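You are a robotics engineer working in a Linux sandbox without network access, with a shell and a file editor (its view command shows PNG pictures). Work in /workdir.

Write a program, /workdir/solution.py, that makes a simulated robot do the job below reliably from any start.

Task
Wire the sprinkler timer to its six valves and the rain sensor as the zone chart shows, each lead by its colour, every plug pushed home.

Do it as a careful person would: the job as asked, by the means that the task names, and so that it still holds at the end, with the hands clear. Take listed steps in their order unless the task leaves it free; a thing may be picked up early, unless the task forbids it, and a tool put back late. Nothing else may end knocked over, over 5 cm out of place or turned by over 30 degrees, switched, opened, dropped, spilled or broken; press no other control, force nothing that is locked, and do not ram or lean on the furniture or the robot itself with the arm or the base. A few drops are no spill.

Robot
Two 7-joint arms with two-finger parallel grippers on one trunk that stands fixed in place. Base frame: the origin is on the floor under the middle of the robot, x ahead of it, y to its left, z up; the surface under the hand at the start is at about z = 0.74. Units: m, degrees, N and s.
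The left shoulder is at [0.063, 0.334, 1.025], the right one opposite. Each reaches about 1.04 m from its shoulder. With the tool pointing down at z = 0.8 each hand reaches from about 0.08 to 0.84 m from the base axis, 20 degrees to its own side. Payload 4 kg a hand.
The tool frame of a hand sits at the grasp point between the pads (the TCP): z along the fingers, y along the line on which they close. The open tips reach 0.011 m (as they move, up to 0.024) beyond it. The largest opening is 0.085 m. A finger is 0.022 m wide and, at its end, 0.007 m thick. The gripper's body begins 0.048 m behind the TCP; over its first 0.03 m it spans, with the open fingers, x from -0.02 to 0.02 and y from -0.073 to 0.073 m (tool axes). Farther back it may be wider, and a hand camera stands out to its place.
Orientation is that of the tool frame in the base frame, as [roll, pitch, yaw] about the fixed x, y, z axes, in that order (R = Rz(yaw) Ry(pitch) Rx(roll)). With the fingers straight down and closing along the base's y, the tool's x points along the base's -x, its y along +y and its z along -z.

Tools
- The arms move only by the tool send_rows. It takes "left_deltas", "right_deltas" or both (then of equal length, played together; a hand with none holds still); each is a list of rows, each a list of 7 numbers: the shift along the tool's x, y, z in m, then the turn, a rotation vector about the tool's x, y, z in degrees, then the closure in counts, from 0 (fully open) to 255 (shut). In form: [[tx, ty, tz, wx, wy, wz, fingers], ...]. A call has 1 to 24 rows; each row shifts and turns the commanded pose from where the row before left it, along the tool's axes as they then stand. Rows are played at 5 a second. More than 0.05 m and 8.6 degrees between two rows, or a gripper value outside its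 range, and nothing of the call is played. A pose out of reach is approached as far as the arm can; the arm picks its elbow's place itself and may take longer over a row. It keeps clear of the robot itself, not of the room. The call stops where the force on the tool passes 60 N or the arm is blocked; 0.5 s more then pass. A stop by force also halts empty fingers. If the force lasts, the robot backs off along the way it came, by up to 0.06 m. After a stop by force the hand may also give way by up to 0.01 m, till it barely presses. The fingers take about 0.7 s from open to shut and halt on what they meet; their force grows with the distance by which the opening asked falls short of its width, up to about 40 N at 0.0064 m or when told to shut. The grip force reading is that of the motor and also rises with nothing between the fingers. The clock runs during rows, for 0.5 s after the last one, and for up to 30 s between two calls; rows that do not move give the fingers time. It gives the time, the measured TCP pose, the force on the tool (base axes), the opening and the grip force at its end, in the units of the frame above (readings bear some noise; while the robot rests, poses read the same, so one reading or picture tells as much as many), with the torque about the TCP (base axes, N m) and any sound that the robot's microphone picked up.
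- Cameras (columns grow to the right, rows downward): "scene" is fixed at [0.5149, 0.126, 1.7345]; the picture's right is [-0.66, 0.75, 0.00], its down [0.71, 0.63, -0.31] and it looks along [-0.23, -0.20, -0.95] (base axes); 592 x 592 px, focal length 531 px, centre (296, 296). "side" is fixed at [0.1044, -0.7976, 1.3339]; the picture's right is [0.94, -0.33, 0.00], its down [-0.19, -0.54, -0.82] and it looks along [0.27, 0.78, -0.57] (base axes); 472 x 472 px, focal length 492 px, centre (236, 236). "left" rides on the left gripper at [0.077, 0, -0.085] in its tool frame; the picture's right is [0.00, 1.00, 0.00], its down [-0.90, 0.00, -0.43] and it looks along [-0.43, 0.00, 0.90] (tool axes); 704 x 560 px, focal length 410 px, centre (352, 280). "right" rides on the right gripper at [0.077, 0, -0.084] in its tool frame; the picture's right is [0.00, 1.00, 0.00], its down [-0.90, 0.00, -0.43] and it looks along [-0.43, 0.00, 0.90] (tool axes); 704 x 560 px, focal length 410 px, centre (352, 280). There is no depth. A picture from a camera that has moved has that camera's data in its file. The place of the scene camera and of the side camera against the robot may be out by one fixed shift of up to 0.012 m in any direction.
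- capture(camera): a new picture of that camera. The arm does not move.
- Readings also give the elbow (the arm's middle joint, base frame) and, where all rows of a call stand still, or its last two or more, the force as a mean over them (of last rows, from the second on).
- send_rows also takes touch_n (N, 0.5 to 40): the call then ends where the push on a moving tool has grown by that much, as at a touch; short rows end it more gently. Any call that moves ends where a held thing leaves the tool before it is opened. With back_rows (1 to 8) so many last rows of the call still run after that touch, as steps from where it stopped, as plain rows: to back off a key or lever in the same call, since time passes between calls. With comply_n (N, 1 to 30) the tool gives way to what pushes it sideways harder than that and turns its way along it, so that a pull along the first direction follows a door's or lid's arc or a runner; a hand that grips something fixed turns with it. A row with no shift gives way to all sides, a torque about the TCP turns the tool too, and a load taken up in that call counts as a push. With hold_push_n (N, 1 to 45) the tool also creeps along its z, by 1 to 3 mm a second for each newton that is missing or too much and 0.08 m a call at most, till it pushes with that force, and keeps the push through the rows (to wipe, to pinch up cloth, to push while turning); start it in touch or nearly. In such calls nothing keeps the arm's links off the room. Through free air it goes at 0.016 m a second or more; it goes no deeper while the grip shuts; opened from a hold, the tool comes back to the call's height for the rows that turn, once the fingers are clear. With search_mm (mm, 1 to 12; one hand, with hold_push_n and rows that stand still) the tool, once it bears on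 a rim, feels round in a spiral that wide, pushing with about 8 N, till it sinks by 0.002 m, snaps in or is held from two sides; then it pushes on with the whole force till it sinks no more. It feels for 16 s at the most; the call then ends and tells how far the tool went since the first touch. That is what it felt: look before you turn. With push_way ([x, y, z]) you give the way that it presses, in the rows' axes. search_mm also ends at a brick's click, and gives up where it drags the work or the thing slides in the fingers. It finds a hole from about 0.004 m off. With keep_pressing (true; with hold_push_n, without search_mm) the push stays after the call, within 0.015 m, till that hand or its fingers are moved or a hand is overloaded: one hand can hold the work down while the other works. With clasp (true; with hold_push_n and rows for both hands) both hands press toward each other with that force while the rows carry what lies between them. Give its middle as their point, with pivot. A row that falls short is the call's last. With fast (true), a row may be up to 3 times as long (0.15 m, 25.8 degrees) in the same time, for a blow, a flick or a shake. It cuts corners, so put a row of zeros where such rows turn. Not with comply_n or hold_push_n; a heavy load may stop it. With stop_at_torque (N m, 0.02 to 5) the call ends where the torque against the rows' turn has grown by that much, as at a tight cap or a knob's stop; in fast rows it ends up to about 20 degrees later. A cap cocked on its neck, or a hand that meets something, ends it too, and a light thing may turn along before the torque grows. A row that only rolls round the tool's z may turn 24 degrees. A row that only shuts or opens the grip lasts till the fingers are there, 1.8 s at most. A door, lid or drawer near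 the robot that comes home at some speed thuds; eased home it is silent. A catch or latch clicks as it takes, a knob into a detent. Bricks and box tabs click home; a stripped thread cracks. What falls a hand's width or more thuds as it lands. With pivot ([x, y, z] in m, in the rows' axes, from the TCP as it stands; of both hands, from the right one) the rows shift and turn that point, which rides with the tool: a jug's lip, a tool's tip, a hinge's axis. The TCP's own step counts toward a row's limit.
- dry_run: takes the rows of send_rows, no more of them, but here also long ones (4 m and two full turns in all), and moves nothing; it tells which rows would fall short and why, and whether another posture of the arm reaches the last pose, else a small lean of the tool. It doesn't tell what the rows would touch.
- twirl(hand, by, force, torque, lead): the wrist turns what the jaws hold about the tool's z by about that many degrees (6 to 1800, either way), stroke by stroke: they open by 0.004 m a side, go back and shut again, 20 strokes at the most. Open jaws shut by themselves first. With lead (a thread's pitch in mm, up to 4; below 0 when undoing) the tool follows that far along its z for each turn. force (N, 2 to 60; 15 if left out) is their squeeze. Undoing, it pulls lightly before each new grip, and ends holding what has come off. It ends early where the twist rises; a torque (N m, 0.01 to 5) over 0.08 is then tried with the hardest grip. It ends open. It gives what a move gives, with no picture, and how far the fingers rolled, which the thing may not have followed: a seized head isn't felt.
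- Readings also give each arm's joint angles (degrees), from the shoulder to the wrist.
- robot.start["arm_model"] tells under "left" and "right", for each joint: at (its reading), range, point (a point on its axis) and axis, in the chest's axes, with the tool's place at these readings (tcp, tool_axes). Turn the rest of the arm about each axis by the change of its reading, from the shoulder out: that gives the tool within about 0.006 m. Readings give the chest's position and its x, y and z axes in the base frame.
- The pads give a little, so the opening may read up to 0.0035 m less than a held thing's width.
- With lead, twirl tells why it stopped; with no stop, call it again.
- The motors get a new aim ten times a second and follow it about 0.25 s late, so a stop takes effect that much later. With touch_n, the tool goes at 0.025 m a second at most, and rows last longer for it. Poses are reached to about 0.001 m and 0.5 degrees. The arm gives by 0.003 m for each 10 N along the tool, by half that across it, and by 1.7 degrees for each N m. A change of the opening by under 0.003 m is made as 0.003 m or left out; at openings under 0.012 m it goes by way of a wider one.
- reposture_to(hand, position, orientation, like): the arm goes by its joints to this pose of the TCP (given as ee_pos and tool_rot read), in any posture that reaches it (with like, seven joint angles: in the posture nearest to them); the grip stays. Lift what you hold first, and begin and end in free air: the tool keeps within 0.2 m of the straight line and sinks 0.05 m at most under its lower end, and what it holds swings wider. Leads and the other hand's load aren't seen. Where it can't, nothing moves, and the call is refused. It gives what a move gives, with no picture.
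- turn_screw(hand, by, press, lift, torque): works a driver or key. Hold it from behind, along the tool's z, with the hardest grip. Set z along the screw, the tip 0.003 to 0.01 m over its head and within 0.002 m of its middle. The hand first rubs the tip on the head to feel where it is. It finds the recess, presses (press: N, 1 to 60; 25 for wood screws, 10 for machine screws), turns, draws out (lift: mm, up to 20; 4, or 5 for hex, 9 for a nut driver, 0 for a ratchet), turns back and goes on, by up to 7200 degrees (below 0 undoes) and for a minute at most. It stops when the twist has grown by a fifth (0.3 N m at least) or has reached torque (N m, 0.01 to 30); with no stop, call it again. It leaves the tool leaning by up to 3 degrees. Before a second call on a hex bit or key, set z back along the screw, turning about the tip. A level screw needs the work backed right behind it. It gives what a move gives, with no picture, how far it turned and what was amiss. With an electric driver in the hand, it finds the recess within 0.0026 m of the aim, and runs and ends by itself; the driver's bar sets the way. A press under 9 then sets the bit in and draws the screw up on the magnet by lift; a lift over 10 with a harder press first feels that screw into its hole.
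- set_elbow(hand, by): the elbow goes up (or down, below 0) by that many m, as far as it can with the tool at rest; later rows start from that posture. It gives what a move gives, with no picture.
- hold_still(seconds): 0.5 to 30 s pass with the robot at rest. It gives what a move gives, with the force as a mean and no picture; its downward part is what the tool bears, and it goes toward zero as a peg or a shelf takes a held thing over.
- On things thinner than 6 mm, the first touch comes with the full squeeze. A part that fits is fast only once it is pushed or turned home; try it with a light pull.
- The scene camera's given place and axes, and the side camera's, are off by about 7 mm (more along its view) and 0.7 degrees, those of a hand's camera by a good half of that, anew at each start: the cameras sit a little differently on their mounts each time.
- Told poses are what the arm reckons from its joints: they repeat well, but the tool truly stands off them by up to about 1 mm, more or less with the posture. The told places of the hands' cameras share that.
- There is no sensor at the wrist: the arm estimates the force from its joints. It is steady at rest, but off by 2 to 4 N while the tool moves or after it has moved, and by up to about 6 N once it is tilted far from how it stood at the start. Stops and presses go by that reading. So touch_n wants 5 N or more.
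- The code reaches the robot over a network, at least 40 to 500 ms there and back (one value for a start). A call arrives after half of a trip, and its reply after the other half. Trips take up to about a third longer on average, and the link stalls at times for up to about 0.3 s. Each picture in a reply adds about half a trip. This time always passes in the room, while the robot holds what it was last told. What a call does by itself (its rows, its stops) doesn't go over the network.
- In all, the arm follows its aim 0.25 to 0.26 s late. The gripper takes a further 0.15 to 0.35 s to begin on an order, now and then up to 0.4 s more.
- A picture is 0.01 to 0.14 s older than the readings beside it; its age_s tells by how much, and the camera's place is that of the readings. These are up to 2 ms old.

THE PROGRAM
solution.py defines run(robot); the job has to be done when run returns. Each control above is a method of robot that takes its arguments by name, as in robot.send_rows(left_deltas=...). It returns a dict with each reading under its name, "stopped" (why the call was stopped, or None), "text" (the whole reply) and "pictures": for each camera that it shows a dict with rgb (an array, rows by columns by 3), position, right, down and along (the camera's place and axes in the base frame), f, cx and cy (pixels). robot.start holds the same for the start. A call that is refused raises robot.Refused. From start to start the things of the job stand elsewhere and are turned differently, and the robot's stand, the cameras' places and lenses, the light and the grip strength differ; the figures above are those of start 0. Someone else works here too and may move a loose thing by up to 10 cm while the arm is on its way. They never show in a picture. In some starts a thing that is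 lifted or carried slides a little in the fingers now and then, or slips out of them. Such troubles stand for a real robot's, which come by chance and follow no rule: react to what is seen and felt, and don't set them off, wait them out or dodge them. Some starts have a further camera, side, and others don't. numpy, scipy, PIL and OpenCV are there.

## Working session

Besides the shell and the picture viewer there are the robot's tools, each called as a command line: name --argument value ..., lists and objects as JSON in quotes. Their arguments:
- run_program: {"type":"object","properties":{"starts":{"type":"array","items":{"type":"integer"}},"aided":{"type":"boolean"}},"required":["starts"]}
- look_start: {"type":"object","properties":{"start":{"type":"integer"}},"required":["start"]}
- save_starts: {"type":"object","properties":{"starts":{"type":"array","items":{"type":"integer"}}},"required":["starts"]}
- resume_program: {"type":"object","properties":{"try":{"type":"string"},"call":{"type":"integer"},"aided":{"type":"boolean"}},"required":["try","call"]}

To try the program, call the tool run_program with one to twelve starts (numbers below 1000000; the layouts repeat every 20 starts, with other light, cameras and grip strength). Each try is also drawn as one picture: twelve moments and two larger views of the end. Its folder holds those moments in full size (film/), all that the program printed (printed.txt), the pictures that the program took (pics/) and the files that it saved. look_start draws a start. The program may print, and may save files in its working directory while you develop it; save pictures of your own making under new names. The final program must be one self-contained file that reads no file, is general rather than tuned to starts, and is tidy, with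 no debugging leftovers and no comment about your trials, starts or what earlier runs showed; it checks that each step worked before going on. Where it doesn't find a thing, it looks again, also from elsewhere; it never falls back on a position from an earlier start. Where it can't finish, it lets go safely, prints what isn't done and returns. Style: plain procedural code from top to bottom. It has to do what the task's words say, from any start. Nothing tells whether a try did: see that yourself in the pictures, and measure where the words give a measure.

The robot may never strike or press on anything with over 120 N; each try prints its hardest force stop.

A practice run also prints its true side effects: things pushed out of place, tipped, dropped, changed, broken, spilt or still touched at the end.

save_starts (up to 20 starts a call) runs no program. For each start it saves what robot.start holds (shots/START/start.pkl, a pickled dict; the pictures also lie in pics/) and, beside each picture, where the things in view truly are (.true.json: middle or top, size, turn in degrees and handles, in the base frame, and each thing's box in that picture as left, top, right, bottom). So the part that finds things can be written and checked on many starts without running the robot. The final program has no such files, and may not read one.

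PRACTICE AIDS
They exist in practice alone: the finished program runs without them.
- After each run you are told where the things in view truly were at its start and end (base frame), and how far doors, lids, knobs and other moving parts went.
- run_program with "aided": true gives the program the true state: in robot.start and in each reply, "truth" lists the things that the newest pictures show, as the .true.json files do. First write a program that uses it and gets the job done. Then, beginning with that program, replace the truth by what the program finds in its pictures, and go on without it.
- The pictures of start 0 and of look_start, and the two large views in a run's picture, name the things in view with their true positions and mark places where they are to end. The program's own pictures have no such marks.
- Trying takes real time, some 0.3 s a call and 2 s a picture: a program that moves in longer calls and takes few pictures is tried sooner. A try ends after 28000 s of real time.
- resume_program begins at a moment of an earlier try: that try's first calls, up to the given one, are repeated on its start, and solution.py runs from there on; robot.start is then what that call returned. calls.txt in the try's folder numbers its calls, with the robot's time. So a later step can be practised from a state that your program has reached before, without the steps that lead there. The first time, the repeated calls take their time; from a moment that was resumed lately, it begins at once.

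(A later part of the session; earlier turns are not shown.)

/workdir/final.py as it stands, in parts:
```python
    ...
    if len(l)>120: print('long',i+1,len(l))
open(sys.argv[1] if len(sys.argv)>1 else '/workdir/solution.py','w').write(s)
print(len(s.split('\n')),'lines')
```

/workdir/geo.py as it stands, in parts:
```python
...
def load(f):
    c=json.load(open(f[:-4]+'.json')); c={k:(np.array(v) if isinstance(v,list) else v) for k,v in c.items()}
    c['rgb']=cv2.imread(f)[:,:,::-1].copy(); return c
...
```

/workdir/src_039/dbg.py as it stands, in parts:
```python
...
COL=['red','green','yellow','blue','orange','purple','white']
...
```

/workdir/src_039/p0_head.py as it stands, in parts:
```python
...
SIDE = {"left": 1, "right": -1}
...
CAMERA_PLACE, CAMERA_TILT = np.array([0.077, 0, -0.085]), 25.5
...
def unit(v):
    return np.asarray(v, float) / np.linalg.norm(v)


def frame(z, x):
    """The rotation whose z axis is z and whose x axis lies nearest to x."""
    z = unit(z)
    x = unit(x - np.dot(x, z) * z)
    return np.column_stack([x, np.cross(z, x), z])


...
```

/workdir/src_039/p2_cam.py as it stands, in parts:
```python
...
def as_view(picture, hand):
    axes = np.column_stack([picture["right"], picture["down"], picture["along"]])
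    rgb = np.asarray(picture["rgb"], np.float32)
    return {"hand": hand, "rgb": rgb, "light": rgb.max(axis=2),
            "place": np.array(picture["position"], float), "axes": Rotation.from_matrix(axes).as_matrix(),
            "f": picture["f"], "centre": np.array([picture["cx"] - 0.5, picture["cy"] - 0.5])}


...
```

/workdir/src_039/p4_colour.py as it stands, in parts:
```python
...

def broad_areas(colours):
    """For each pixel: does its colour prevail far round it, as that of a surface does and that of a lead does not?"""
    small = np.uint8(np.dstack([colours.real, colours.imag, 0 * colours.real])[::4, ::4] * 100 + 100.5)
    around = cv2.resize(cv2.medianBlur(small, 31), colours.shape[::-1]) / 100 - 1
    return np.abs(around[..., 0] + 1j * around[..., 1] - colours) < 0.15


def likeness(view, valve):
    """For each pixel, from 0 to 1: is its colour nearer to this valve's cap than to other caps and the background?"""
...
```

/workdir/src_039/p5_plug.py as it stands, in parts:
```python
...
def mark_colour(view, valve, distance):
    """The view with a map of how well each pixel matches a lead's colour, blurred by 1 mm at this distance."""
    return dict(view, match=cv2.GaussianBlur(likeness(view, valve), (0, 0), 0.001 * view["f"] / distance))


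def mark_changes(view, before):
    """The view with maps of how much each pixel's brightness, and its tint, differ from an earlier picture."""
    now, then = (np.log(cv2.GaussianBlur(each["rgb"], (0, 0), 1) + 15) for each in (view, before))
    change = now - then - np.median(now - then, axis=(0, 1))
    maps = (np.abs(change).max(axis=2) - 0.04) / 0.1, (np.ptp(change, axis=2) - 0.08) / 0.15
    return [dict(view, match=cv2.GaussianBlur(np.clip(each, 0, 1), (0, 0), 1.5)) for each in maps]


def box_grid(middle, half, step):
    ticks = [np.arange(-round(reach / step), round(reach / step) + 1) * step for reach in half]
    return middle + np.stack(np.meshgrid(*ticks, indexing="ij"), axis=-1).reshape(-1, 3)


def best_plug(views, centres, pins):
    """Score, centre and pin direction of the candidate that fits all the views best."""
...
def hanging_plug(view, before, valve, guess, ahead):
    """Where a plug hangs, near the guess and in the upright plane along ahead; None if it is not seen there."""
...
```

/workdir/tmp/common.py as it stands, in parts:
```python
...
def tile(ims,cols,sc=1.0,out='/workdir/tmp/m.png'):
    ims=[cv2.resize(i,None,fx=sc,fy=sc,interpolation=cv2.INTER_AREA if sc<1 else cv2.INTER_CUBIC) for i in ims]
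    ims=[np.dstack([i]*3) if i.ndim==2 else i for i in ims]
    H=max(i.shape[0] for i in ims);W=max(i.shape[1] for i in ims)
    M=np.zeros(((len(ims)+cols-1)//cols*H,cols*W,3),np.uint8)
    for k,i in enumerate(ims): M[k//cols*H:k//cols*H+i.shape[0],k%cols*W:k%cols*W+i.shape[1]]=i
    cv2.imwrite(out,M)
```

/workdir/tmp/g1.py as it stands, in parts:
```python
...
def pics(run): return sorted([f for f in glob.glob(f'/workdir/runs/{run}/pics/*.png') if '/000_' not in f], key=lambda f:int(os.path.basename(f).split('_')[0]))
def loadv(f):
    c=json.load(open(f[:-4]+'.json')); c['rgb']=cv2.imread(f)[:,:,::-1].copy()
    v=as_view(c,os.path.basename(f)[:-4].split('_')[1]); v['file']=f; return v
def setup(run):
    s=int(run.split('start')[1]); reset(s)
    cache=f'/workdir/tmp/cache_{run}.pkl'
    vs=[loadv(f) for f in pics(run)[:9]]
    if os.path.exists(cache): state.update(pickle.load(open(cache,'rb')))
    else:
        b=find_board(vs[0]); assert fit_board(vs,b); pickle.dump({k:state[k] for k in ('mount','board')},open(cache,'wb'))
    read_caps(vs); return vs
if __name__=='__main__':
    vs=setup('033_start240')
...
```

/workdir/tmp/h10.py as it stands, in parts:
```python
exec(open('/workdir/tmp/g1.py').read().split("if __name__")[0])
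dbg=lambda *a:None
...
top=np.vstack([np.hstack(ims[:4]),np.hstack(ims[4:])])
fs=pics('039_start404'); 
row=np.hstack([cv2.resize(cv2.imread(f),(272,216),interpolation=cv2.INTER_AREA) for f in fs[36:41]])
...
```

```bash
cd /workdir; cat tmp/common.py | head -20; cat > tmp/h11.py <<'E'
exec(open('/workdir/tmp/g1.py').read().split("if __name__")[0])
dbg=lambda *a:None
def catches(run):
    fs=pics(run); js=[json.load(open(f[:-4]+'.json')) for f in fs]
    for k in range(12,len(fs)):
        a,b=js[k-1],js[k]
        if np.linalg.norm(np.subtract(a['position'],b['position']))<0.002 and b['along'][2]>0.2 and fs[k][-8:]==fs[k-1][-8:]:
            v,w=loadv(fs[k]),loadv(fs[k-1]); across=unit(np.multiply(b['along'],[1,1,0])); ax=frame(across,-Z)
            tool=np.array(b['position'])-ax@CAMERA_PLACE
            yield v,w,tool+0.115*across-0.061*Z,SIDE[v['hand']]*np.cross(Z,across)
if __name__=='__main__':
  for run in [r for r in sorted(os.listdir('runs')) if r[:3] in sys.argv[1:]]:
    vs=setup(run); out=[]
    for v,w,guess,ahead in catches(run):
        centres = guess + box_grid(0, (0.05, 0, 0.03), 0.001) @ frame(Z, ahead).T
        pins = [unit(lean * ahead - Z) for lean in (-0.15, -0.07, 0, 0.07, 0.15)]
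        fits=[best_plug([m],centres,pins) for m in mark_changes(v,w)]
        cols=[best_plug([mark_colour(v,k,0.2)],centres,pins) for k in ((1,4,5) if v['hand']=='right' else (0,2,3,6))]
        k=int(np.argmax([c[0] for c in cols])); name=COL[((1,4,5) if v['hand']=='right' else (0,2,3,6))[k]]
        out.append(f"{name[:2]}:{fits[0][0]:.2f}/{fits[1][0]:.2f}/{cols[k][0]:.2f}")
    print(run[9:],' '.join(out),flush=True)
E
(OMP_NUM_THREADS=1 python tmp/h11.py 039 > tmp/o1.txt 2>&1 & OMP_NUM_THREADS=1 python tmp/h11.py 038 > tmp/o2.txt 2>&1; wait); cat tmp/o1.txt tmp/o2.txt
```

```text
import pickle,time,glob,json,sys,os
for f in sorted(glob.glob('/workdir/src/p[0-9]*.py'))+['/workdir/src/dbg.py']: exec(open(f).read())
def loadv(f):
    c=json.load(open(f[:-4]+'.json')); c['rgb']=cv2.imread(f)[:,:,::-1].copy()
    v=as_view(c,os.path.basename(f)[4:-4]); v['file']=f; return v
def pics(run): return [f for f in sorted(glob.glob(f'/workdir/runs/{run}/pics/*.png')) if '/000_' not in f]
def bgr(v): return v['rgb'][:,:,::-1].astype(np.uint8).copy()
def reset(k=0):
    state['mount']={h:np.zeros(6) for h in HANDS+('scene','side')}
    state['start']=pickle.load(open(f'/workdir/shots/{k%20}/start.pkl','rb'))
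def tile(ims,cols,sc=1.0,out='/workdir/tmp/m.png'):
    ims=[cv2.resize(i,None,fx=sc,fy=sc,interpolation=cv2.INTER_AREA if sc<1 else cv2.INTER_CUBIC) for i in ims]
    ims=[np.dstack([i]*3) if i.ndim==2 else i for i in ims]
    H=max(i.shape[0] for i in ims);W=max(i.shape[1] for i in ims)
    M=np.zeros(((len(ims)+cols-1)//cols*H,cols*W,3),np.uint8)
    for k,i in enumerate(ims): M[k//cols*H:k//cols*H+i.shape[0],k%cols*W:k%cols*W+i.shape[1]]=i
    cv2.imwrite(out,M)
403 gr:0.97/0.99/0.96 or:0.82/0.88/0.98 pu:0.95/1.00/0.94 wh:0.94/0.74/0.61 bl:1.00/1.00/0.82 ye:0.92/0.90/0.87 re:0.98/1.00/0.97
404 gr:1.00/0.99/0.97 or:0.87/0.85/0.99 pu:1.00/0.99/0.97 wh:0.74/0.27/0.57 wh:0.75/0.25/0.58 bl:0.97/1.00/0.97 ye:0.73/0.86/0.97 re:0.79/1.00/0.97
406 gr:1.00/1.00/0.97 or:0.87/0.86/0.93 pu:0.99/1.00/0.98 wh:0.87/0.37/0.57 bl:0.99/0.98/0.88 ye:0.86/0.83/0.94 re:1.00/1.00/0.98
408 gr:1.00/1.00/0.95 or:1.00/1.00/0.98 pu:1.00/1.00/0.96 wh:0.96/0.71/0.63 bl:0.99/1.00/0.96 ye:0.90/1.00/0.96 re:0.94/1.00/0.99
409 gr:0.99/0.99/0.97 or:0.87/0.88/0.99 pu:0.94/1.00/0.95 wh:0.97/0.83/0.62 bl:0.99/0.99/0.97 ye:1.00/1.00/0.95 re:0.99/1.00/0.97
410 gr:1.00/1.00/0.97 or:1.00/1.00/0.94 pu:1.00/1.00/0.98 wh:0.90/0.72/0.70 bl:1.00/0.95/0.87 ye:0.85/0.89/0.80 re:0.96/0.99/0.94
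411 gr:1.00/0.99/0.96 or:1.00/1.00/0.94 pu:0.99/1.00/0.98 wh:0.98/0.68/0.72 bl:1.00/1.00/0.97 ye:0.97/1.00/0.94 re:0.90/0.99/0.96
412 gr:1.00/1.00/0.96 or:1.00/1.00/0.93 pu:1.00/1.00/0.96 wh:1.00/0.25/0.64 bl:1.00/1.00/0.87 ye:0.73/0.97/0.92 re:1.00/1.00/0.98
414 gr:1.00/1.00/0.98 or:1.00/1.00/0.91 pu:1.00/1.00/0.97 wh:0.94/0.54/0.63 bl:1.00/1.00/0.95 ye:0.96/0.96/0.87 re:0.97/0.99/0.97
415 gr:0.92/0.99/0.93 or:0.76/0.86/0.97 pu:0.90/0.99/0.90 wh:0.97/0.84/0.58 bl:1.00/0.99/0.96 ye:0.98/1.00/0.93 re:0.97/1.00/0.97
416 gr:1.00/1.00/0.96 or:0.99/1.00/0.97 pu:0.99/1.00/0.98 wh:0.90/0.39/0.51 bl:0.77/0.89/0.96 ye:0.88/0.92/0.94 re:0.84/1.00/0.95
417 gr:1.00/1.00/0.97 or:0.90/0.88/0.96 pu:0.99/0.99/0.98 wh:0.96/0.65/0.71 bl:0.99/0.99/0.88 ye:0.85/0.84/0.96 re:1.00/1.00/0.99
300 pu:0.97/1.00/0.98 gr:0.99/1.00/0.97 or:0.98/1.00/0.98 bl:1.00/1.00/0.96 wh:0.95/0.66/0.63 re:0.99/1.00/0.95 ye:0.95/0.99/0.89
301 pu:0.96/1.00/0.98 gr:0.96/1.00/0.97 or:0.89/0.91/0.98 bl:1.00/1.00/0.98 wh:0.98/0.89/0.62 re:0.99/1.00/0.97 ye:0.99/1.00/0.93
302 pu:0.89/0.98/0.97 gr:0.90/0.99/0.97 or:0.81/0.86/0.99 bl:1.00/0.99/0.86 wh:0.96/0.82/0.61 re:0.97/1.00/0.98 ye:0.95/1.00/0.95
303 pu:0.96/1.00/0.98 gr:0.91/0.99/0.96 or:0.82/0.87/0.98 bl:1.00/0.99/0.87 wh:0.96/0.75/0.64 re:1.00/1.00/0.98 ye:0.99/1.00/0.96
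305 pu:0.86/1.00/0.94 gr:0.95/1.00/0.97 or:0.93/1.00/0.99 bl:1.00/1.00/0.96 wh:0.96/0.78/0.61 re:1.00/1.00/0.97 ye:1.00/1.00/0.94
307 pu:0.99/1.00/0.98 gr:0.99/1.00/0.97 or:1.00/1.00/0.88 bl:1.00/0.96/0.86 wh:0.96/0.79/0.69 re:0.98/1.00/0.98 ye:1.00/1.00/0.90
309 pu:1.00/1.00/0.97 gr:0.99/1.00/0.97 or:0.88/0.87/0.98 bl:1.00/1.00/0.97 wh:0.96/0.74/0.64 re:0.99/1.00/0.97 ye:0.98/1.00/0.96
311 pu:1.00/0.99/0.97 gr:1.00/1.00/0.97 or:0.99/1.00/0.93 bl:1.00/1.00/0.96 wh:0.96/0.49/0.77 re:0.97/0.99/0.96 ye:0.98/0.99/0.94
313 pu:0.89/1.00/0.93 gr:0.93/0.99/0.95 or:0.79/0.86/0.97 bl:1.00/0.99/0.85 wh:0.98/0.62/0.59 re:1.00/1.00/0.98 ye:0.99/1.00/0.90
316 pu:1.00/1.00/0.97 gr:0.99/1.00/0.96 or:1.00/1.00/0.95 bl:0.75/0.95/0.95 wh:0.87/0.45/0.54 re:0.80/1.00/0.94 ye:0.80/0.86/0.93
318 pu:1.00/1.00/0.98 gr:1.00/1.00/0.98 or:0.92/0.91/0.97 bl:0.99/0.99/0.93 wh:0.98/0.15/0.90 re:0.97/1.00/0.97 ye:0.90/0.90/0.97
319 pu:0.76/0.99/0.88 gr:0.83/0.96/0.93 or:0.67/0.84/0.93 bl:0.99/1.00/0.96 wh:0.99/0.78/0.69 re:0.98/1.00/0.98 ye:0.98/1.00/0.93
```

```bash
cd /workdir; cat > tmp/h12.py <<'E'
exec(open('/workdir/tmp/h11.py').read().split("if __name__=='__main__':\n  for")[0])
def bright(view,before,lo,span):
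    now, then = (np.log(cv2.GaussianBlur(each["rgb"], (0, 0), 1) + 15) for each in (view, before))
    change = now - then - np.median(now - then, axis=(0, 1))
    m=np.abs(change).max(axis=2)
    return dict(view,match=cv2.GaussianBlur(np.clip((m-lo)/span,0,1),(0,0),1.5)),m
pins_of=lambda ahead:[unit(lean * ahead - Z) for lean in (-0.15, -0.07, 0, 0.07, 0.15)]
ims=[]
for run in [r for r in sorted(os.listdir('runs')) if r[:3] in sys.argv[1:]]:
    vs=setup(run); C=[c for c in catches(run) if c[0]['hand']=='left']
    v,w,guess,ahead=C[0 if run[:3]=='039' else 1]
    grid=box_grid(0, (0.05, 0, 0.03), 0.001) @ frame(Z, ahead).T; out=[]; ref=None
    for lo,span in ((0.04,0.1),(0.03,0.04)):
        m,raw=bright(v,w,lo,span); s,c,p=best_plug([m],guess+grid,pins_of(ahead))
        ref=c if ref is None else ref
        far=np.concatenate([guess+grid+d*Z for d in (0,0.06)]); far=far[np.linalg.norm(far-ref,axis=1)>0.025]
        out.append(f"{s:.2f} d{np.linalg.norm(c-ref)*1000:.0f} false {best_plug([m],far,pins_of(ahead))[0]:.2f}")
        if run[-3:] in('404','406','316'): ims.append(np.uint8(m['match'][:260,230:480]*255))
    print(run[9:],' | '.join(out),'noise',np.percentile(raw[:200],[50,80]).round(3),flush=True)
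if ims: tile(ims,4,1.2,'/workdir/tmp/w_%s.png'%sys.argv[1])
E
(OMP_NUM_THREADS=1 python tmp/h12.py 039 > tmp/o1.txt 2>&1 & OMP_NUM_THREADS=1 python tmp/h12.py 038 033 > tmp/o2.txt 2>&1; wait); cat tmp/o1.txt tmp/o2.txt
```

```text
403 0.94 d0 false 0.64 | 0.94 d2 false 0.65 noise [0.01  0.062]
404 0.74 d0 false 0.58 | 0.62 d1 false 0.61 noise [0.021 0.087]
406 0.87 d0 false 0.58 | 0.91 d4 false 0.59 noise [0.019 0.043]
408 0.96 d0 false 0.45 | 0.93 d2 false 0.47 noise [0.024 0.067]
409 0.97 d0 false 0.62 | 0.99 d2 false 0.58 noise [0.012 0.038]
410 0.90 d0 false 0.61 | 0.92 d1 false 0.60 noise [0.012 0.055]
411 0.98 d0 false 0.63 | 0.98 d1 false 0.68 noise [0.018 0.07 ]
412 1.00 d0 false 0.53 | 0.99 d0 false 0.55 noise [0.012 0.082]
414 0.94 d0 false 0.57 | 0.98 d0 false 0.59 noise [0.011 0.089]
415 0.97 d0 false 0.63 | 0.98 d1 false 0.60 noise [0.016 0.039]
416 0.90 d0 false 0.58 | 0.72 d1 false 0.59 noise [0.017 0.065]
417 0.96 d0 false 0.58 | 0.99 d0 false 0.57 noise [0.015 0.055]
201 0.96 d0 false 0.62 | 0.98 d2 false 0.59 noise [0.013 0.075]
202 0.98 d0 false 0.59 | 0.99 d3 false 0.56 noise [0.014 0.066]
203 0.95 d0 false 0.67 | 0.98 d2 false 0.66 noise [0.012 0.049]
204 0.95 d0 false 0.57 | 0.86 d1 false 0.58 noise [0.017 0.061]
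212 0.97 d0 false 0.57 | 0.89 d0 false 0.54 noise [0.026 0.091]
217 0.96 d0 false 0.55 | 0.97 d1 false 0.59 noise [0.012 0.042]
218 1.00 d0 false 0.55 | 0.98 d1 false 0.57 noise [0.011 0.047]
219 0.99 d0 false 0.61 | 0.99 d1 false 0.63 noise [0.01  0.024]
227 0.96 d0 false 0.55 | 0.96 d1 false 0.55 noise [0.027 0.059]
229 0.95 d0 false 0.62 | 0.97 d2 false 0.63 noise [0.009 0.038]
236 0.83 d0 false 0.57 | 0.68 d6 false 0.59 noise [0.019 0.071]
240 0.94 d0 false 0.53 | 0.98 d0 false 0.47 noise [0.02  0.074]
300 0.95 d0 false 0.59 | 0.99 d2 false 0.56 noise [0.018 0.069]
301 0.98 d0 false 0.60 | 0.99 d1 false 0.55 noise [0.011 0.039]
302 0.96 d0 false 0.63 | 0.96 d3 false 0.58 noise [0.018 0.062]
303 0.96 d0 false 0.61 | 0.95 d2 false 0.60 noise [0.014 0.087]
305 0.96 d0 false 0.64 | 0.99 d0 false 0.65 noise [0.008 0.029]
307 0.96 d0 false 0.63 | 0.97 d1 false 0.64 noise [0.013 0.065]
309 0.96 d0 false 0.54 | 0.94 d0 false 0.42 noise [0.024 0.052]
311 0.96 d0 false 0.63 | 0.99 d0 false 0.64 noise [0.013 0.072]
313 0.98 d0 false 0.65 | 0.98 d0 false 0.59 noise [0.012 0.033]
316 0.87 d0 false 0.60 | 0.68 d0 false 0.62 noise [0.013 0.068]
318 0.98 d0 false 0.58 | 0.90 d0 false 0.54 noise [0.027 0.06 ]
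319 0.99 d0 false 0.57 | 0.98 d0 false 0.58 noise [0.01  0.028]
```

View /workdir/tmp/w_039.png

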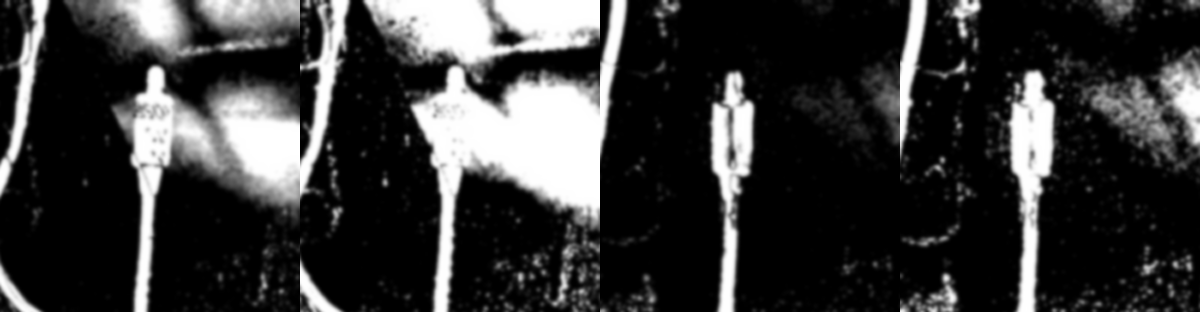

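```bash
cd /workdir; cat > tmp/h13.py <<'E'
exec(open('/workdir/tmp/h12.py').read().split("ims=[]")[0])
def local(view,before,k):
    now, then = (np.log(cv2.GaussianBlur(each["rgb"], (0, 0), 1) + 15) for each in (view, before))
    change = now - then
    small=np.uint8(np.clip(change[::4,::4]*200+128.5,0,255))
    change=change-(cv2.resize(cv2.medianBlur(small,k),change.shape[1::-1])-128.0)/200
    return dict(view,match=cv2.GaussianBlur(np.clip((np.abs(change).max(axis=2)-0.04)/0.1,0,1),(0,0),1.5))
for run in [r for r in sorted(os.listdir('runs')) if r[:3] in sys.argv[1:]]:
    vs=setup(run); C=[c for c in catches(run) if c[0]['hand']=='left']
    v,w,guess,ahead=C[0 if run[:3]=='039' else 1]
    grid=box_grid(0, (0.05, 0, 0.03), 0.001) @ frame(Z, ahead).T; out=[]; ref=None
    for m in (bright(v,w,0.04,0.1)[0],bright(v,w,0.1,0.1)[0],bright(v,w,0.14,0.1)[0],local(v,w,21)):
        s,c,p=best_plug([m],guess+grid,pins_of(ahead))
        ref=c if ref is None else ref
        far=np.concatenate([guess+grid+d*Z for d in (0,0.06)]); far=far[np.linalg.norm(far-ref,axis=1)>0.025]
        out.append(f"{s:.2f} d{np.linalg.norm(c-ref)*1000:.0f} f{best_plug([m],far,pins_of(ahead))[0]:.2f}")
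    print(run[9:],' | '.join(out),flush=True)
E
(OMP_NUM_THREADS=1 python tmp/h13.py 039 024 > tmp/o1.txt 2>&1 & OMP_NUM_THREADS=1 python tmp/h13.py 038 033 > tmp/o2.txt 2>&1; wait); cat tmp/o1.txt tmp/o2.txt
```

```text
121 0.98 d0 f0.57 | 0.95 d0 f0.64 | 0.93 d1 f0.64 | 0.98 d0 f0.58
122 0.97 d0 f0.61 | 0.93 d0 f0.61 | 0.90 d3 f0.61 | 0.97 d0 f0.61
123 0.97 d0 f0.62 | 0.95 d0 f0.62 | 0.93 d0 f0.62 | 0.97 d0 f0.62
124 0.90 d0 f0.55 | 0.94 d1 f0.49 | 0.91 d0 f0.45 | 0.96 d1 f0.54
129 0.98 d0 f0.64 | 0.95 d0 f0.62 | 0.93 d0 f0.61 | 0.98 d0 f0.64
131 0.94 d0 f0.63 | 0.86 d1 f0.63 | 0.80 d1 f0.63 | 0.94 d0 f0.63
132 1.00 d0 f0.62 | 1.00 d1 f0.60 | 1.00 d1 f0.59 | 1.00 d0 f0.62
133 0.98 d0 f0.60 | 0.96 d0 f0.62 | 0.93 d0 f0.61 | 0.98 d0 f0.61
136 0.88 d0 f0.59 | 0.97 d1 f0.55 | 0.97 d1 f0.52 | 0.96 d1 f0.58
137 0.92 d0 f0.55 | 0.85 d0 f0.53 | 0.79 d0 f0.52 | 0.92 d0 f0.54
138 0.98 d0 f0.56 | 0.98 d0 f0.54 | 0.96 d0 f0.53 | 0.98 d0 f0.55
139 0.98 d0 f0.65 | 0.93 d0 f0.63 | 0.89 d0 f0.63 | 0.98 d0 f0.65
403 0.94 d0 f0.64 | 0.89 d0 f0.61 | 0.83 d0 f0.60 | 0.94 d0 f0.63
404 0.74 d0 f0.58 | 0.89 d4 f0.54 | 0.88 d4 f0.51 | 0.88 d4 f0.58
406 0.87 d0 f0.58 | 0.64 d5 f0.55 | 0.43 d19 f0.52 | 0.86 d0 f0.57
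408 0.96 d0 f0.45 | 0.90 d0 f0.46 | 0.79 d0 f0.44 | 0.96 d0 f0.45
409 0.97 d0 f0.62 | 0.93 d1 f0.63 | 0.90 d1 f0.62 | 0.97 d0 f0.64
410 0.90 d0 f0.61 | 0.78 d0 f0.61 | 0.68 d0 f0.59 | 0.90 d0 f0.61
411 0.98 d0 f0.63 | 0.93 d0 f0.59 | 0.89 d0 f0.58 | 0.98 d0 f0.61
412 1.00 d0 f0.53 | 0.99 d1 f0.52 | 0.98 d1 f0.52 | 1.00 d0 f0.53
414 0.94 d0 f0.57 | 0.87 d0 f0.54 | 0.82 d0 f0.53 | 0.94 d0 f0.56
415 0.97 d0 f0.63 | 0.93 d0 f0.64 | 0.86 d1 f0.64 | 0.97 d0 f0.62
416 0.90 d0 f0.58 | 0.97 d3 f0.57 | 0.96 d4 f0.56 | 0.96 d1 f0.58
417 0.96 d0 f0.58 | 0.88 d3 f0.58 | 0.82 d3 f0.56 | 0.96 d0 f0.58
201 0.96 d0 f0.62 | 0.90 d0 f0.63 | 0.84 d0 f0.63 | 0.96 d0 f0.62
202 0.98 d0 f0.59 | 0.96 d0 f0.58 | 0.92 d1 f0.57 | 0.98 d0 f0.59
203 0.95 d0 f0.67 | 0.85 d1 f0.66 | 0.78 d1 f0.66 | 0.95 d0 f0.66
204 0.95 d0 f0.57 | 0.98 d2 f0.55 | 0.97 d2 f0.54 | 0.98 d2 f0.57
212 0.97 d0 f0.57 | 1.00 d2 f0.57 | 0.99 d2 f0.56 | 0.97 d0 f0.57
217 0.96 d0 f0.55 | 0.91 d1 f0.52 | 0.88 d1 f0.50 | 0.96 d0 f0.55
218 1.00 d0 f0.55 | 1.00 d1 f0.53 | 0.99 d1 f0.53 | 1.00 d0 f0.55
219 0.99 d0 f0.61 | 0.98 d1 f0.60 | 0.96 d2 f0.58 | 0.99 d0 f0.61
227 0.96 d0 f0.55 | 0.91 d0 f0.55 | 0.86 d0 f0.53 | 0.96 d0 f0.55
229 0.95 d0 f0.62 | 0.88 d3 f0.60 | 0.76 d2 f0.60 | 0.95 d0 f0.61
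236 0.83 d0 f0.57 | 0.93 d0 f0.54 | 0.92 d4 f0.51 | 0.93 d0 f0.57
240 0.94 d0 f0.53 | 0.85 d0 f0.56 | 0.80 d1 f0.57 | 0.94 d0 f0.55
300 0.95 d0 f0.59 | 0.89 d1 f0.62 | 0.85 d1 f0.62 | 0.94 d0 f0.60
301 0.98 d0 f0.60 | 0.96 d0 f0.62 | 0.94 d0 f0.62 | 0.98 d0 f0.62
302 0.96 d0 f0.63 | 0.89 d0 f0.62 | 0.83 d1 f0.62 | 0.96 d0 f0.61
303 0.96 d0 f0.61 | 0.93 d0 f0.60 | 0.90 d0 f0.60 | 0.96 d0 f0.61
305 0.96 d0 f0.64 | 0.91 d1 f0.64 | 0.86 d1 f0.64 | 0.96 d0 f0.64
307 0.96 d0 f0.63 | 0.89 d0 f0.64 | 0.82 d1 f0.64 | 0.96 d0 f0.63
309 0.96 d0 f0.54 | 0.82 d4 f0.62 | 0.64 d4 f0.63 | 0.95 d0 f0.54
311 0.96 d0 f0.63 | 0.88 d1 f0.62 | 0.82 d1 f0.60 | 0.96 d0 f0.64
313 0.98 d0 f0.65 | 0.95 d0 f0.67 | 0.91 d0 f0.66 | 0.98 d0 f0.66
316 0.87 d0 f0.60 | 0.95 d2 f0.57 | 0.94 d2 f0.54 | 0.94 d0 f0.60
318 0.98 d0 f0.58 | 1.00 d3 f0.55 | 1.00 d3 f0.52 | 0.98 d4 f0.57
319 0.99 d0 f0.57 | 0.97 d1 f0.56 | 0.95 d1 f0.55 | 0.99 d1 f0.58
```

```bash
cd /workdir; python - <<'E'
def rep(p,a,b):
    s=open(p).read(); assert s.count(a)==1,a; open(p,'w').write(s.replace(a,b))
rep('src/p4_colour.py','''def broad_areas(colours):
    """For each pixel: does its colour prevail far round it, as that of a surface does and that of a lead does not?"""
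    small = np.uint8(np.dstack([colours.real, colours.imag, 0 * colours.real])[::4, ::4] * 100 + 100.5)
    around = cv2.resize(cv2.medianBlur(small, 31), colours.shape[::-1]) / 100 - 1
''','''def prevailing(values, reach):
    """For a map with three values from -1 to 1 in each pixel, their medians within this many pixels."""
    small = np.uint8(np.clip(values[::4, ::4], -1, 1) * 100 + 100.5)
    return cv2.resize(cv2.medianBlur(small, reach // 4 * 2 + 1), values.shape[1::-1]) / 100 - 1


def broad_areas(colours):
    """For each pixel: does its colour prevail far round it, as that of a surface does and that of a lead does not?"""
    around = prevailing(np.dstack([colours.real, colours.imag, 0 * colours.real]), 60)
''')
rep('src/p5_plug.py','''    """The view with maps of how much each pixel's brightness, and its tint, differ from an earlier picture."""
''','''    """The view with maps of how each pixel's brightness and tint differ from an earlier picture, shadows aside."""
''')
rep('src/p5_plug.py','''    change = now - then - np.median(now - then, axis=(0, 1))
''','''    change = np.float32(now - then - prevailing(now - then, 40))
''')
E
python final.py; python -m py_compile solution.py; diff keep/final_039.py solution.py
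cat > tmp/h14.py <<'E'
exec(open('/workdir/tmp/h11.py').read().split("if __name__=='__main__':\n  for")[0])
import importlib.util
def load(p):
    sp=importlib.util.spec_from_file_location('m',p); m=importlib.util.module_from_spec(sp); sp.loader.exec_module(m); m.state=state; return m
old,new=load('/workdir/keep/final_039.py'),load('/workdir/solution.py')
for run in [r for r in sorted(os.listdir('runs')) if r[:3] in sys.argv[1:]]:
    vs=setup(run); out=[]; order=[1,4,5,6,3,2,0] if run[:3]=='039' else [5,1,4,3,6,0,2]
    if run=='039_start404': order=[1,4,5,6,6,3,2,0]
    for (v,w,guess,ahead),k in zip(catches(run),order):
        assert np.array_equal(old.likeness(v,k),new.likeness(v,k))
        a,b=(m.hanging_plug(v,w,k,guess,ahead) for m in (old,new))
        out.append(COL[k][:2]+':'+('oldNone' if a is None and b is not None else 'NEWNONE' if b is None else str(((b-a)@frame(Z,ahead)*1000)[[0,2]].round(1).tolist()).replace(' ','')))
    print(run[9:],' '.join(out),flush=True)
E
(OMP_NUM_THREADS=1 python tmp/h14.py 039 > tmp/o1.txt 2>&1 & OMP_NUM_THREADS=1 python tmp/h14.py 038 > tmp/o2.txt 2>&1; wait); cat tmp/o1.txt tmp/o2.txt
```

```text
1158 lines
391a392,397
> def prevailing(values, reach):
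>     """For a map with three values from -1 to 1 in each pixel, their medians within this many pixels."""
>     small = np.uint8(np.clip(values[::4, ::4], -1, 1) * 100 + 100.5)
>     return cv2.resize(cv2.medianBlur(small, reach // 4 * 2 + 1), values.shape[1::-1]) / 100 - 1
> 
> 
394,395c400
<     small = np.uint8(np.dstack([colours.real, colours.imag, 0 * colours.real])[::4, ::4] * 100 + 100.5)
<     around = cv2.resize(cv2.medianBlur(small, 31), colours.shape[::-1]) / 100 - 1
---
>     around = prevailing(np.dstack([colours.real, colours.imag, 0 * colours.real]), 60)
487c492
<     """The view with maps of how much each pixel's brightness, and its tint, differ from an earlier picture."""
---
>     """The view with maps of how each pixel's brightness and tint differ from an earlier picture, shadows aside."""
489c494
<     change = now - then - np.median(now - then, axis=(0, 1))
---
>     change = np.float32(now - then - prevailing(now - then, 40))
403 gr:[-0.0,-0.0] or:[0.0,0.0] pu:[-0.0,-0.0] wh:[0.0,-0.1] bl:[-0.0,-0.0] ye:[-0.0,-0.0] re:[-0.0,0.0]
404 gr:[-0.0,-0.1] or:[0.0,0.0] pu:[-0.0,0.0] wh:oldNone wh:[0.4,-2.1] bl:[-0.0,0.0] ye:[0.0,0.0] re:[0.0,-0.0]
406 gr:[-0.0,-0.0] or:[0.0,0.0] pu:[0.0,-0.0] wh:[0.1,-0.0] bl:[-0.0,-0.1] ye:[0.0,0.0] re:[0.0,-0.0]
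408 gr:[0.0,0.0] or:[-0.0,-0.0] pu:[0.0,-0.2] wh:[-0.0,0.0] bl:[-0.0,0.0] ye:[-0.7,-0.2] re:[-0.0,-0.1]
409 gr:[-0.0,0.0] or:[0.0,0.0] pu:[-0.0,-0.0] wh:[0.3,0.2] bl:[0.0,-0.1] ye:[-0.0,-0.0] re:[0.0,-0.0]
410 gr:[0.0,-0.1] or:[-0.0,-0.3] pu:[0.0,-0.0] wh:[-0.0,-0.0] bl:[-0.0,0.0] ye:[-0.0,-0.0] re:[-0.0,0.0]
411 gr:[-0.0,0.2] or:[-0.0,0.0] pu:[0.0,-0.0] wh:[0.0,0.0] bl:[-0.0,0.0] ye:[0.0,-0.0] re:[0.0,-0.0]
412 gr:[0.0,0.0] or:[-0.0,0.0] pu:[-0.0,-0.1] wh:[0.0,0.0] bl:[-0.0,-0.0] ye:[-0.0,0.0] re:[0.0,-0.0]
414 gr:[-0.0,-0.0] or:[0.0,-0.1] pu:[0.0,-0.0] wh:[-0.0,0.0] bl:[-0.0,0.0] ye:[-0.0,0.0] re:[0.0,0.0]
415 gr:[-0.2,0.6] or:[0.0,0.0] pu:[0.0,-0.0] wh:[0.0,-0.0] bl:[-0.0,0.0] ye:[-0.0,-0.0] re:[0.9,-0.1]
416 gr:[-0.0,-0.0] or:[-0.0,-0.0] pu:[-0.0,-0.0] wh:[0.1,-0.1] bl:[0.0,0.0] ye:[0.0,0.0] re:[-0.0,0.0]
417 gr:[0.0,0.0] or:[0.0,0.0] pu:[-0.0,0.0] wh:[-0.0,0.0] bl:[-0.0,-0.0] ye:[0.0,0.0] re:[-0.0,0.0]
300 pu:[-0.0,-0.0] gr:[0.0,-0.0] or:[-0.7,0.1] bl:[-0.0,0.0] wh:[-0.0,-0.0] re:[-0.0,-0.0] ye:[-0.0,-0.0]
301 pu:[0.0,-0.1] gr:[-0.0,-0.0] or:[0.0,0.0] bl:[-0.0,-0.0] wh:[-0.0,0.0] re:[-0.0,0.0] ye:[0.0,0.0]
302 pu:[-0.0,-0.0] gr:[0.0,-0.0] or:[0.0,0.0] bl:[0.0,-0.1] wh:[0.0,0.0] re:[-0.0,-0.3] ye:[-0.0,-0.0]
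303 pu:[0.0,-0.0] gr:[-0.0,0.0] or:[0.0,0.0] bl:[0.0,-0.0] wh:[0.0,0.0] re:[-0.0,0.0] ye:[-0.0,0.0]
305 pu:[-0.0,-0.0] gr:[0.0,-0.9] or:[-0.0,-0.0] bl:[-0.0,-0.0] wh:[0.0,0.0] re:[-0.0,0.0] ye:[0.0,-0.0]
307 pu:[-0.0,-0.0] gr:[-0.0,-0.0] or:[0.0,-0.0] bl:[-0.0,0.0] wh:[-0.0,-0.0] re:[0.0,-0.0] ye:[0.0,-0.0]
309 pu:[-0.0,-0.0] gr:[-0.0,-0.0] or:[0.0,0.0] bl:[-0.0,-0.0] wh:[0.0,0.0] re:[-0.0,-0.0] ye:[-0.8,0.1]
311 pu:[-0.0,-0.0] gr:[-0.0,-0.0] or:[-0.7,0.5] bl:[-0.0,-0.0] wh:[-0.0,0.0] re:[-0.0,-0.0] ye:[-0.0,-0.0]
313 pu:[-0.0,-0.1] gr:[0.0,-0.0] or:[0.0,0.0] bl:[-0.9,-0.0] wh:[0.0,0.0] re:[-0.0,0.0] ye:[0.0,-0.0]
316 pu:[-0.0,-0.0] gr:[0.0,-0.0] or:[-0.0,-0.2] bl:[0.0,0.0] wh:[0.2,-0.2] re:[0.0,-0.0] ye:[0.0,0.0]
318 pu:[-0.0,-0.0] gr:[-0.0,0.0] or:[0.0,0.0] bl:[-0.0,-0.0] wh:[0.1,-0.9] re:[-0.0,-0.0] ye:[0.0,0.0]
319 pu:[-0.7,-0.1] gr:[-0.0,0.4] or:[0.0,0.0] bl:[0.0,-0.0] wh:[0.0,-0.0] re:[0.0,-0.0] ye:[-0.0,-0.0]
```

```bash
cd /workdir; cp -r src src_040; cp solution.py keep/final_040.py
```

```text
(no output)
```

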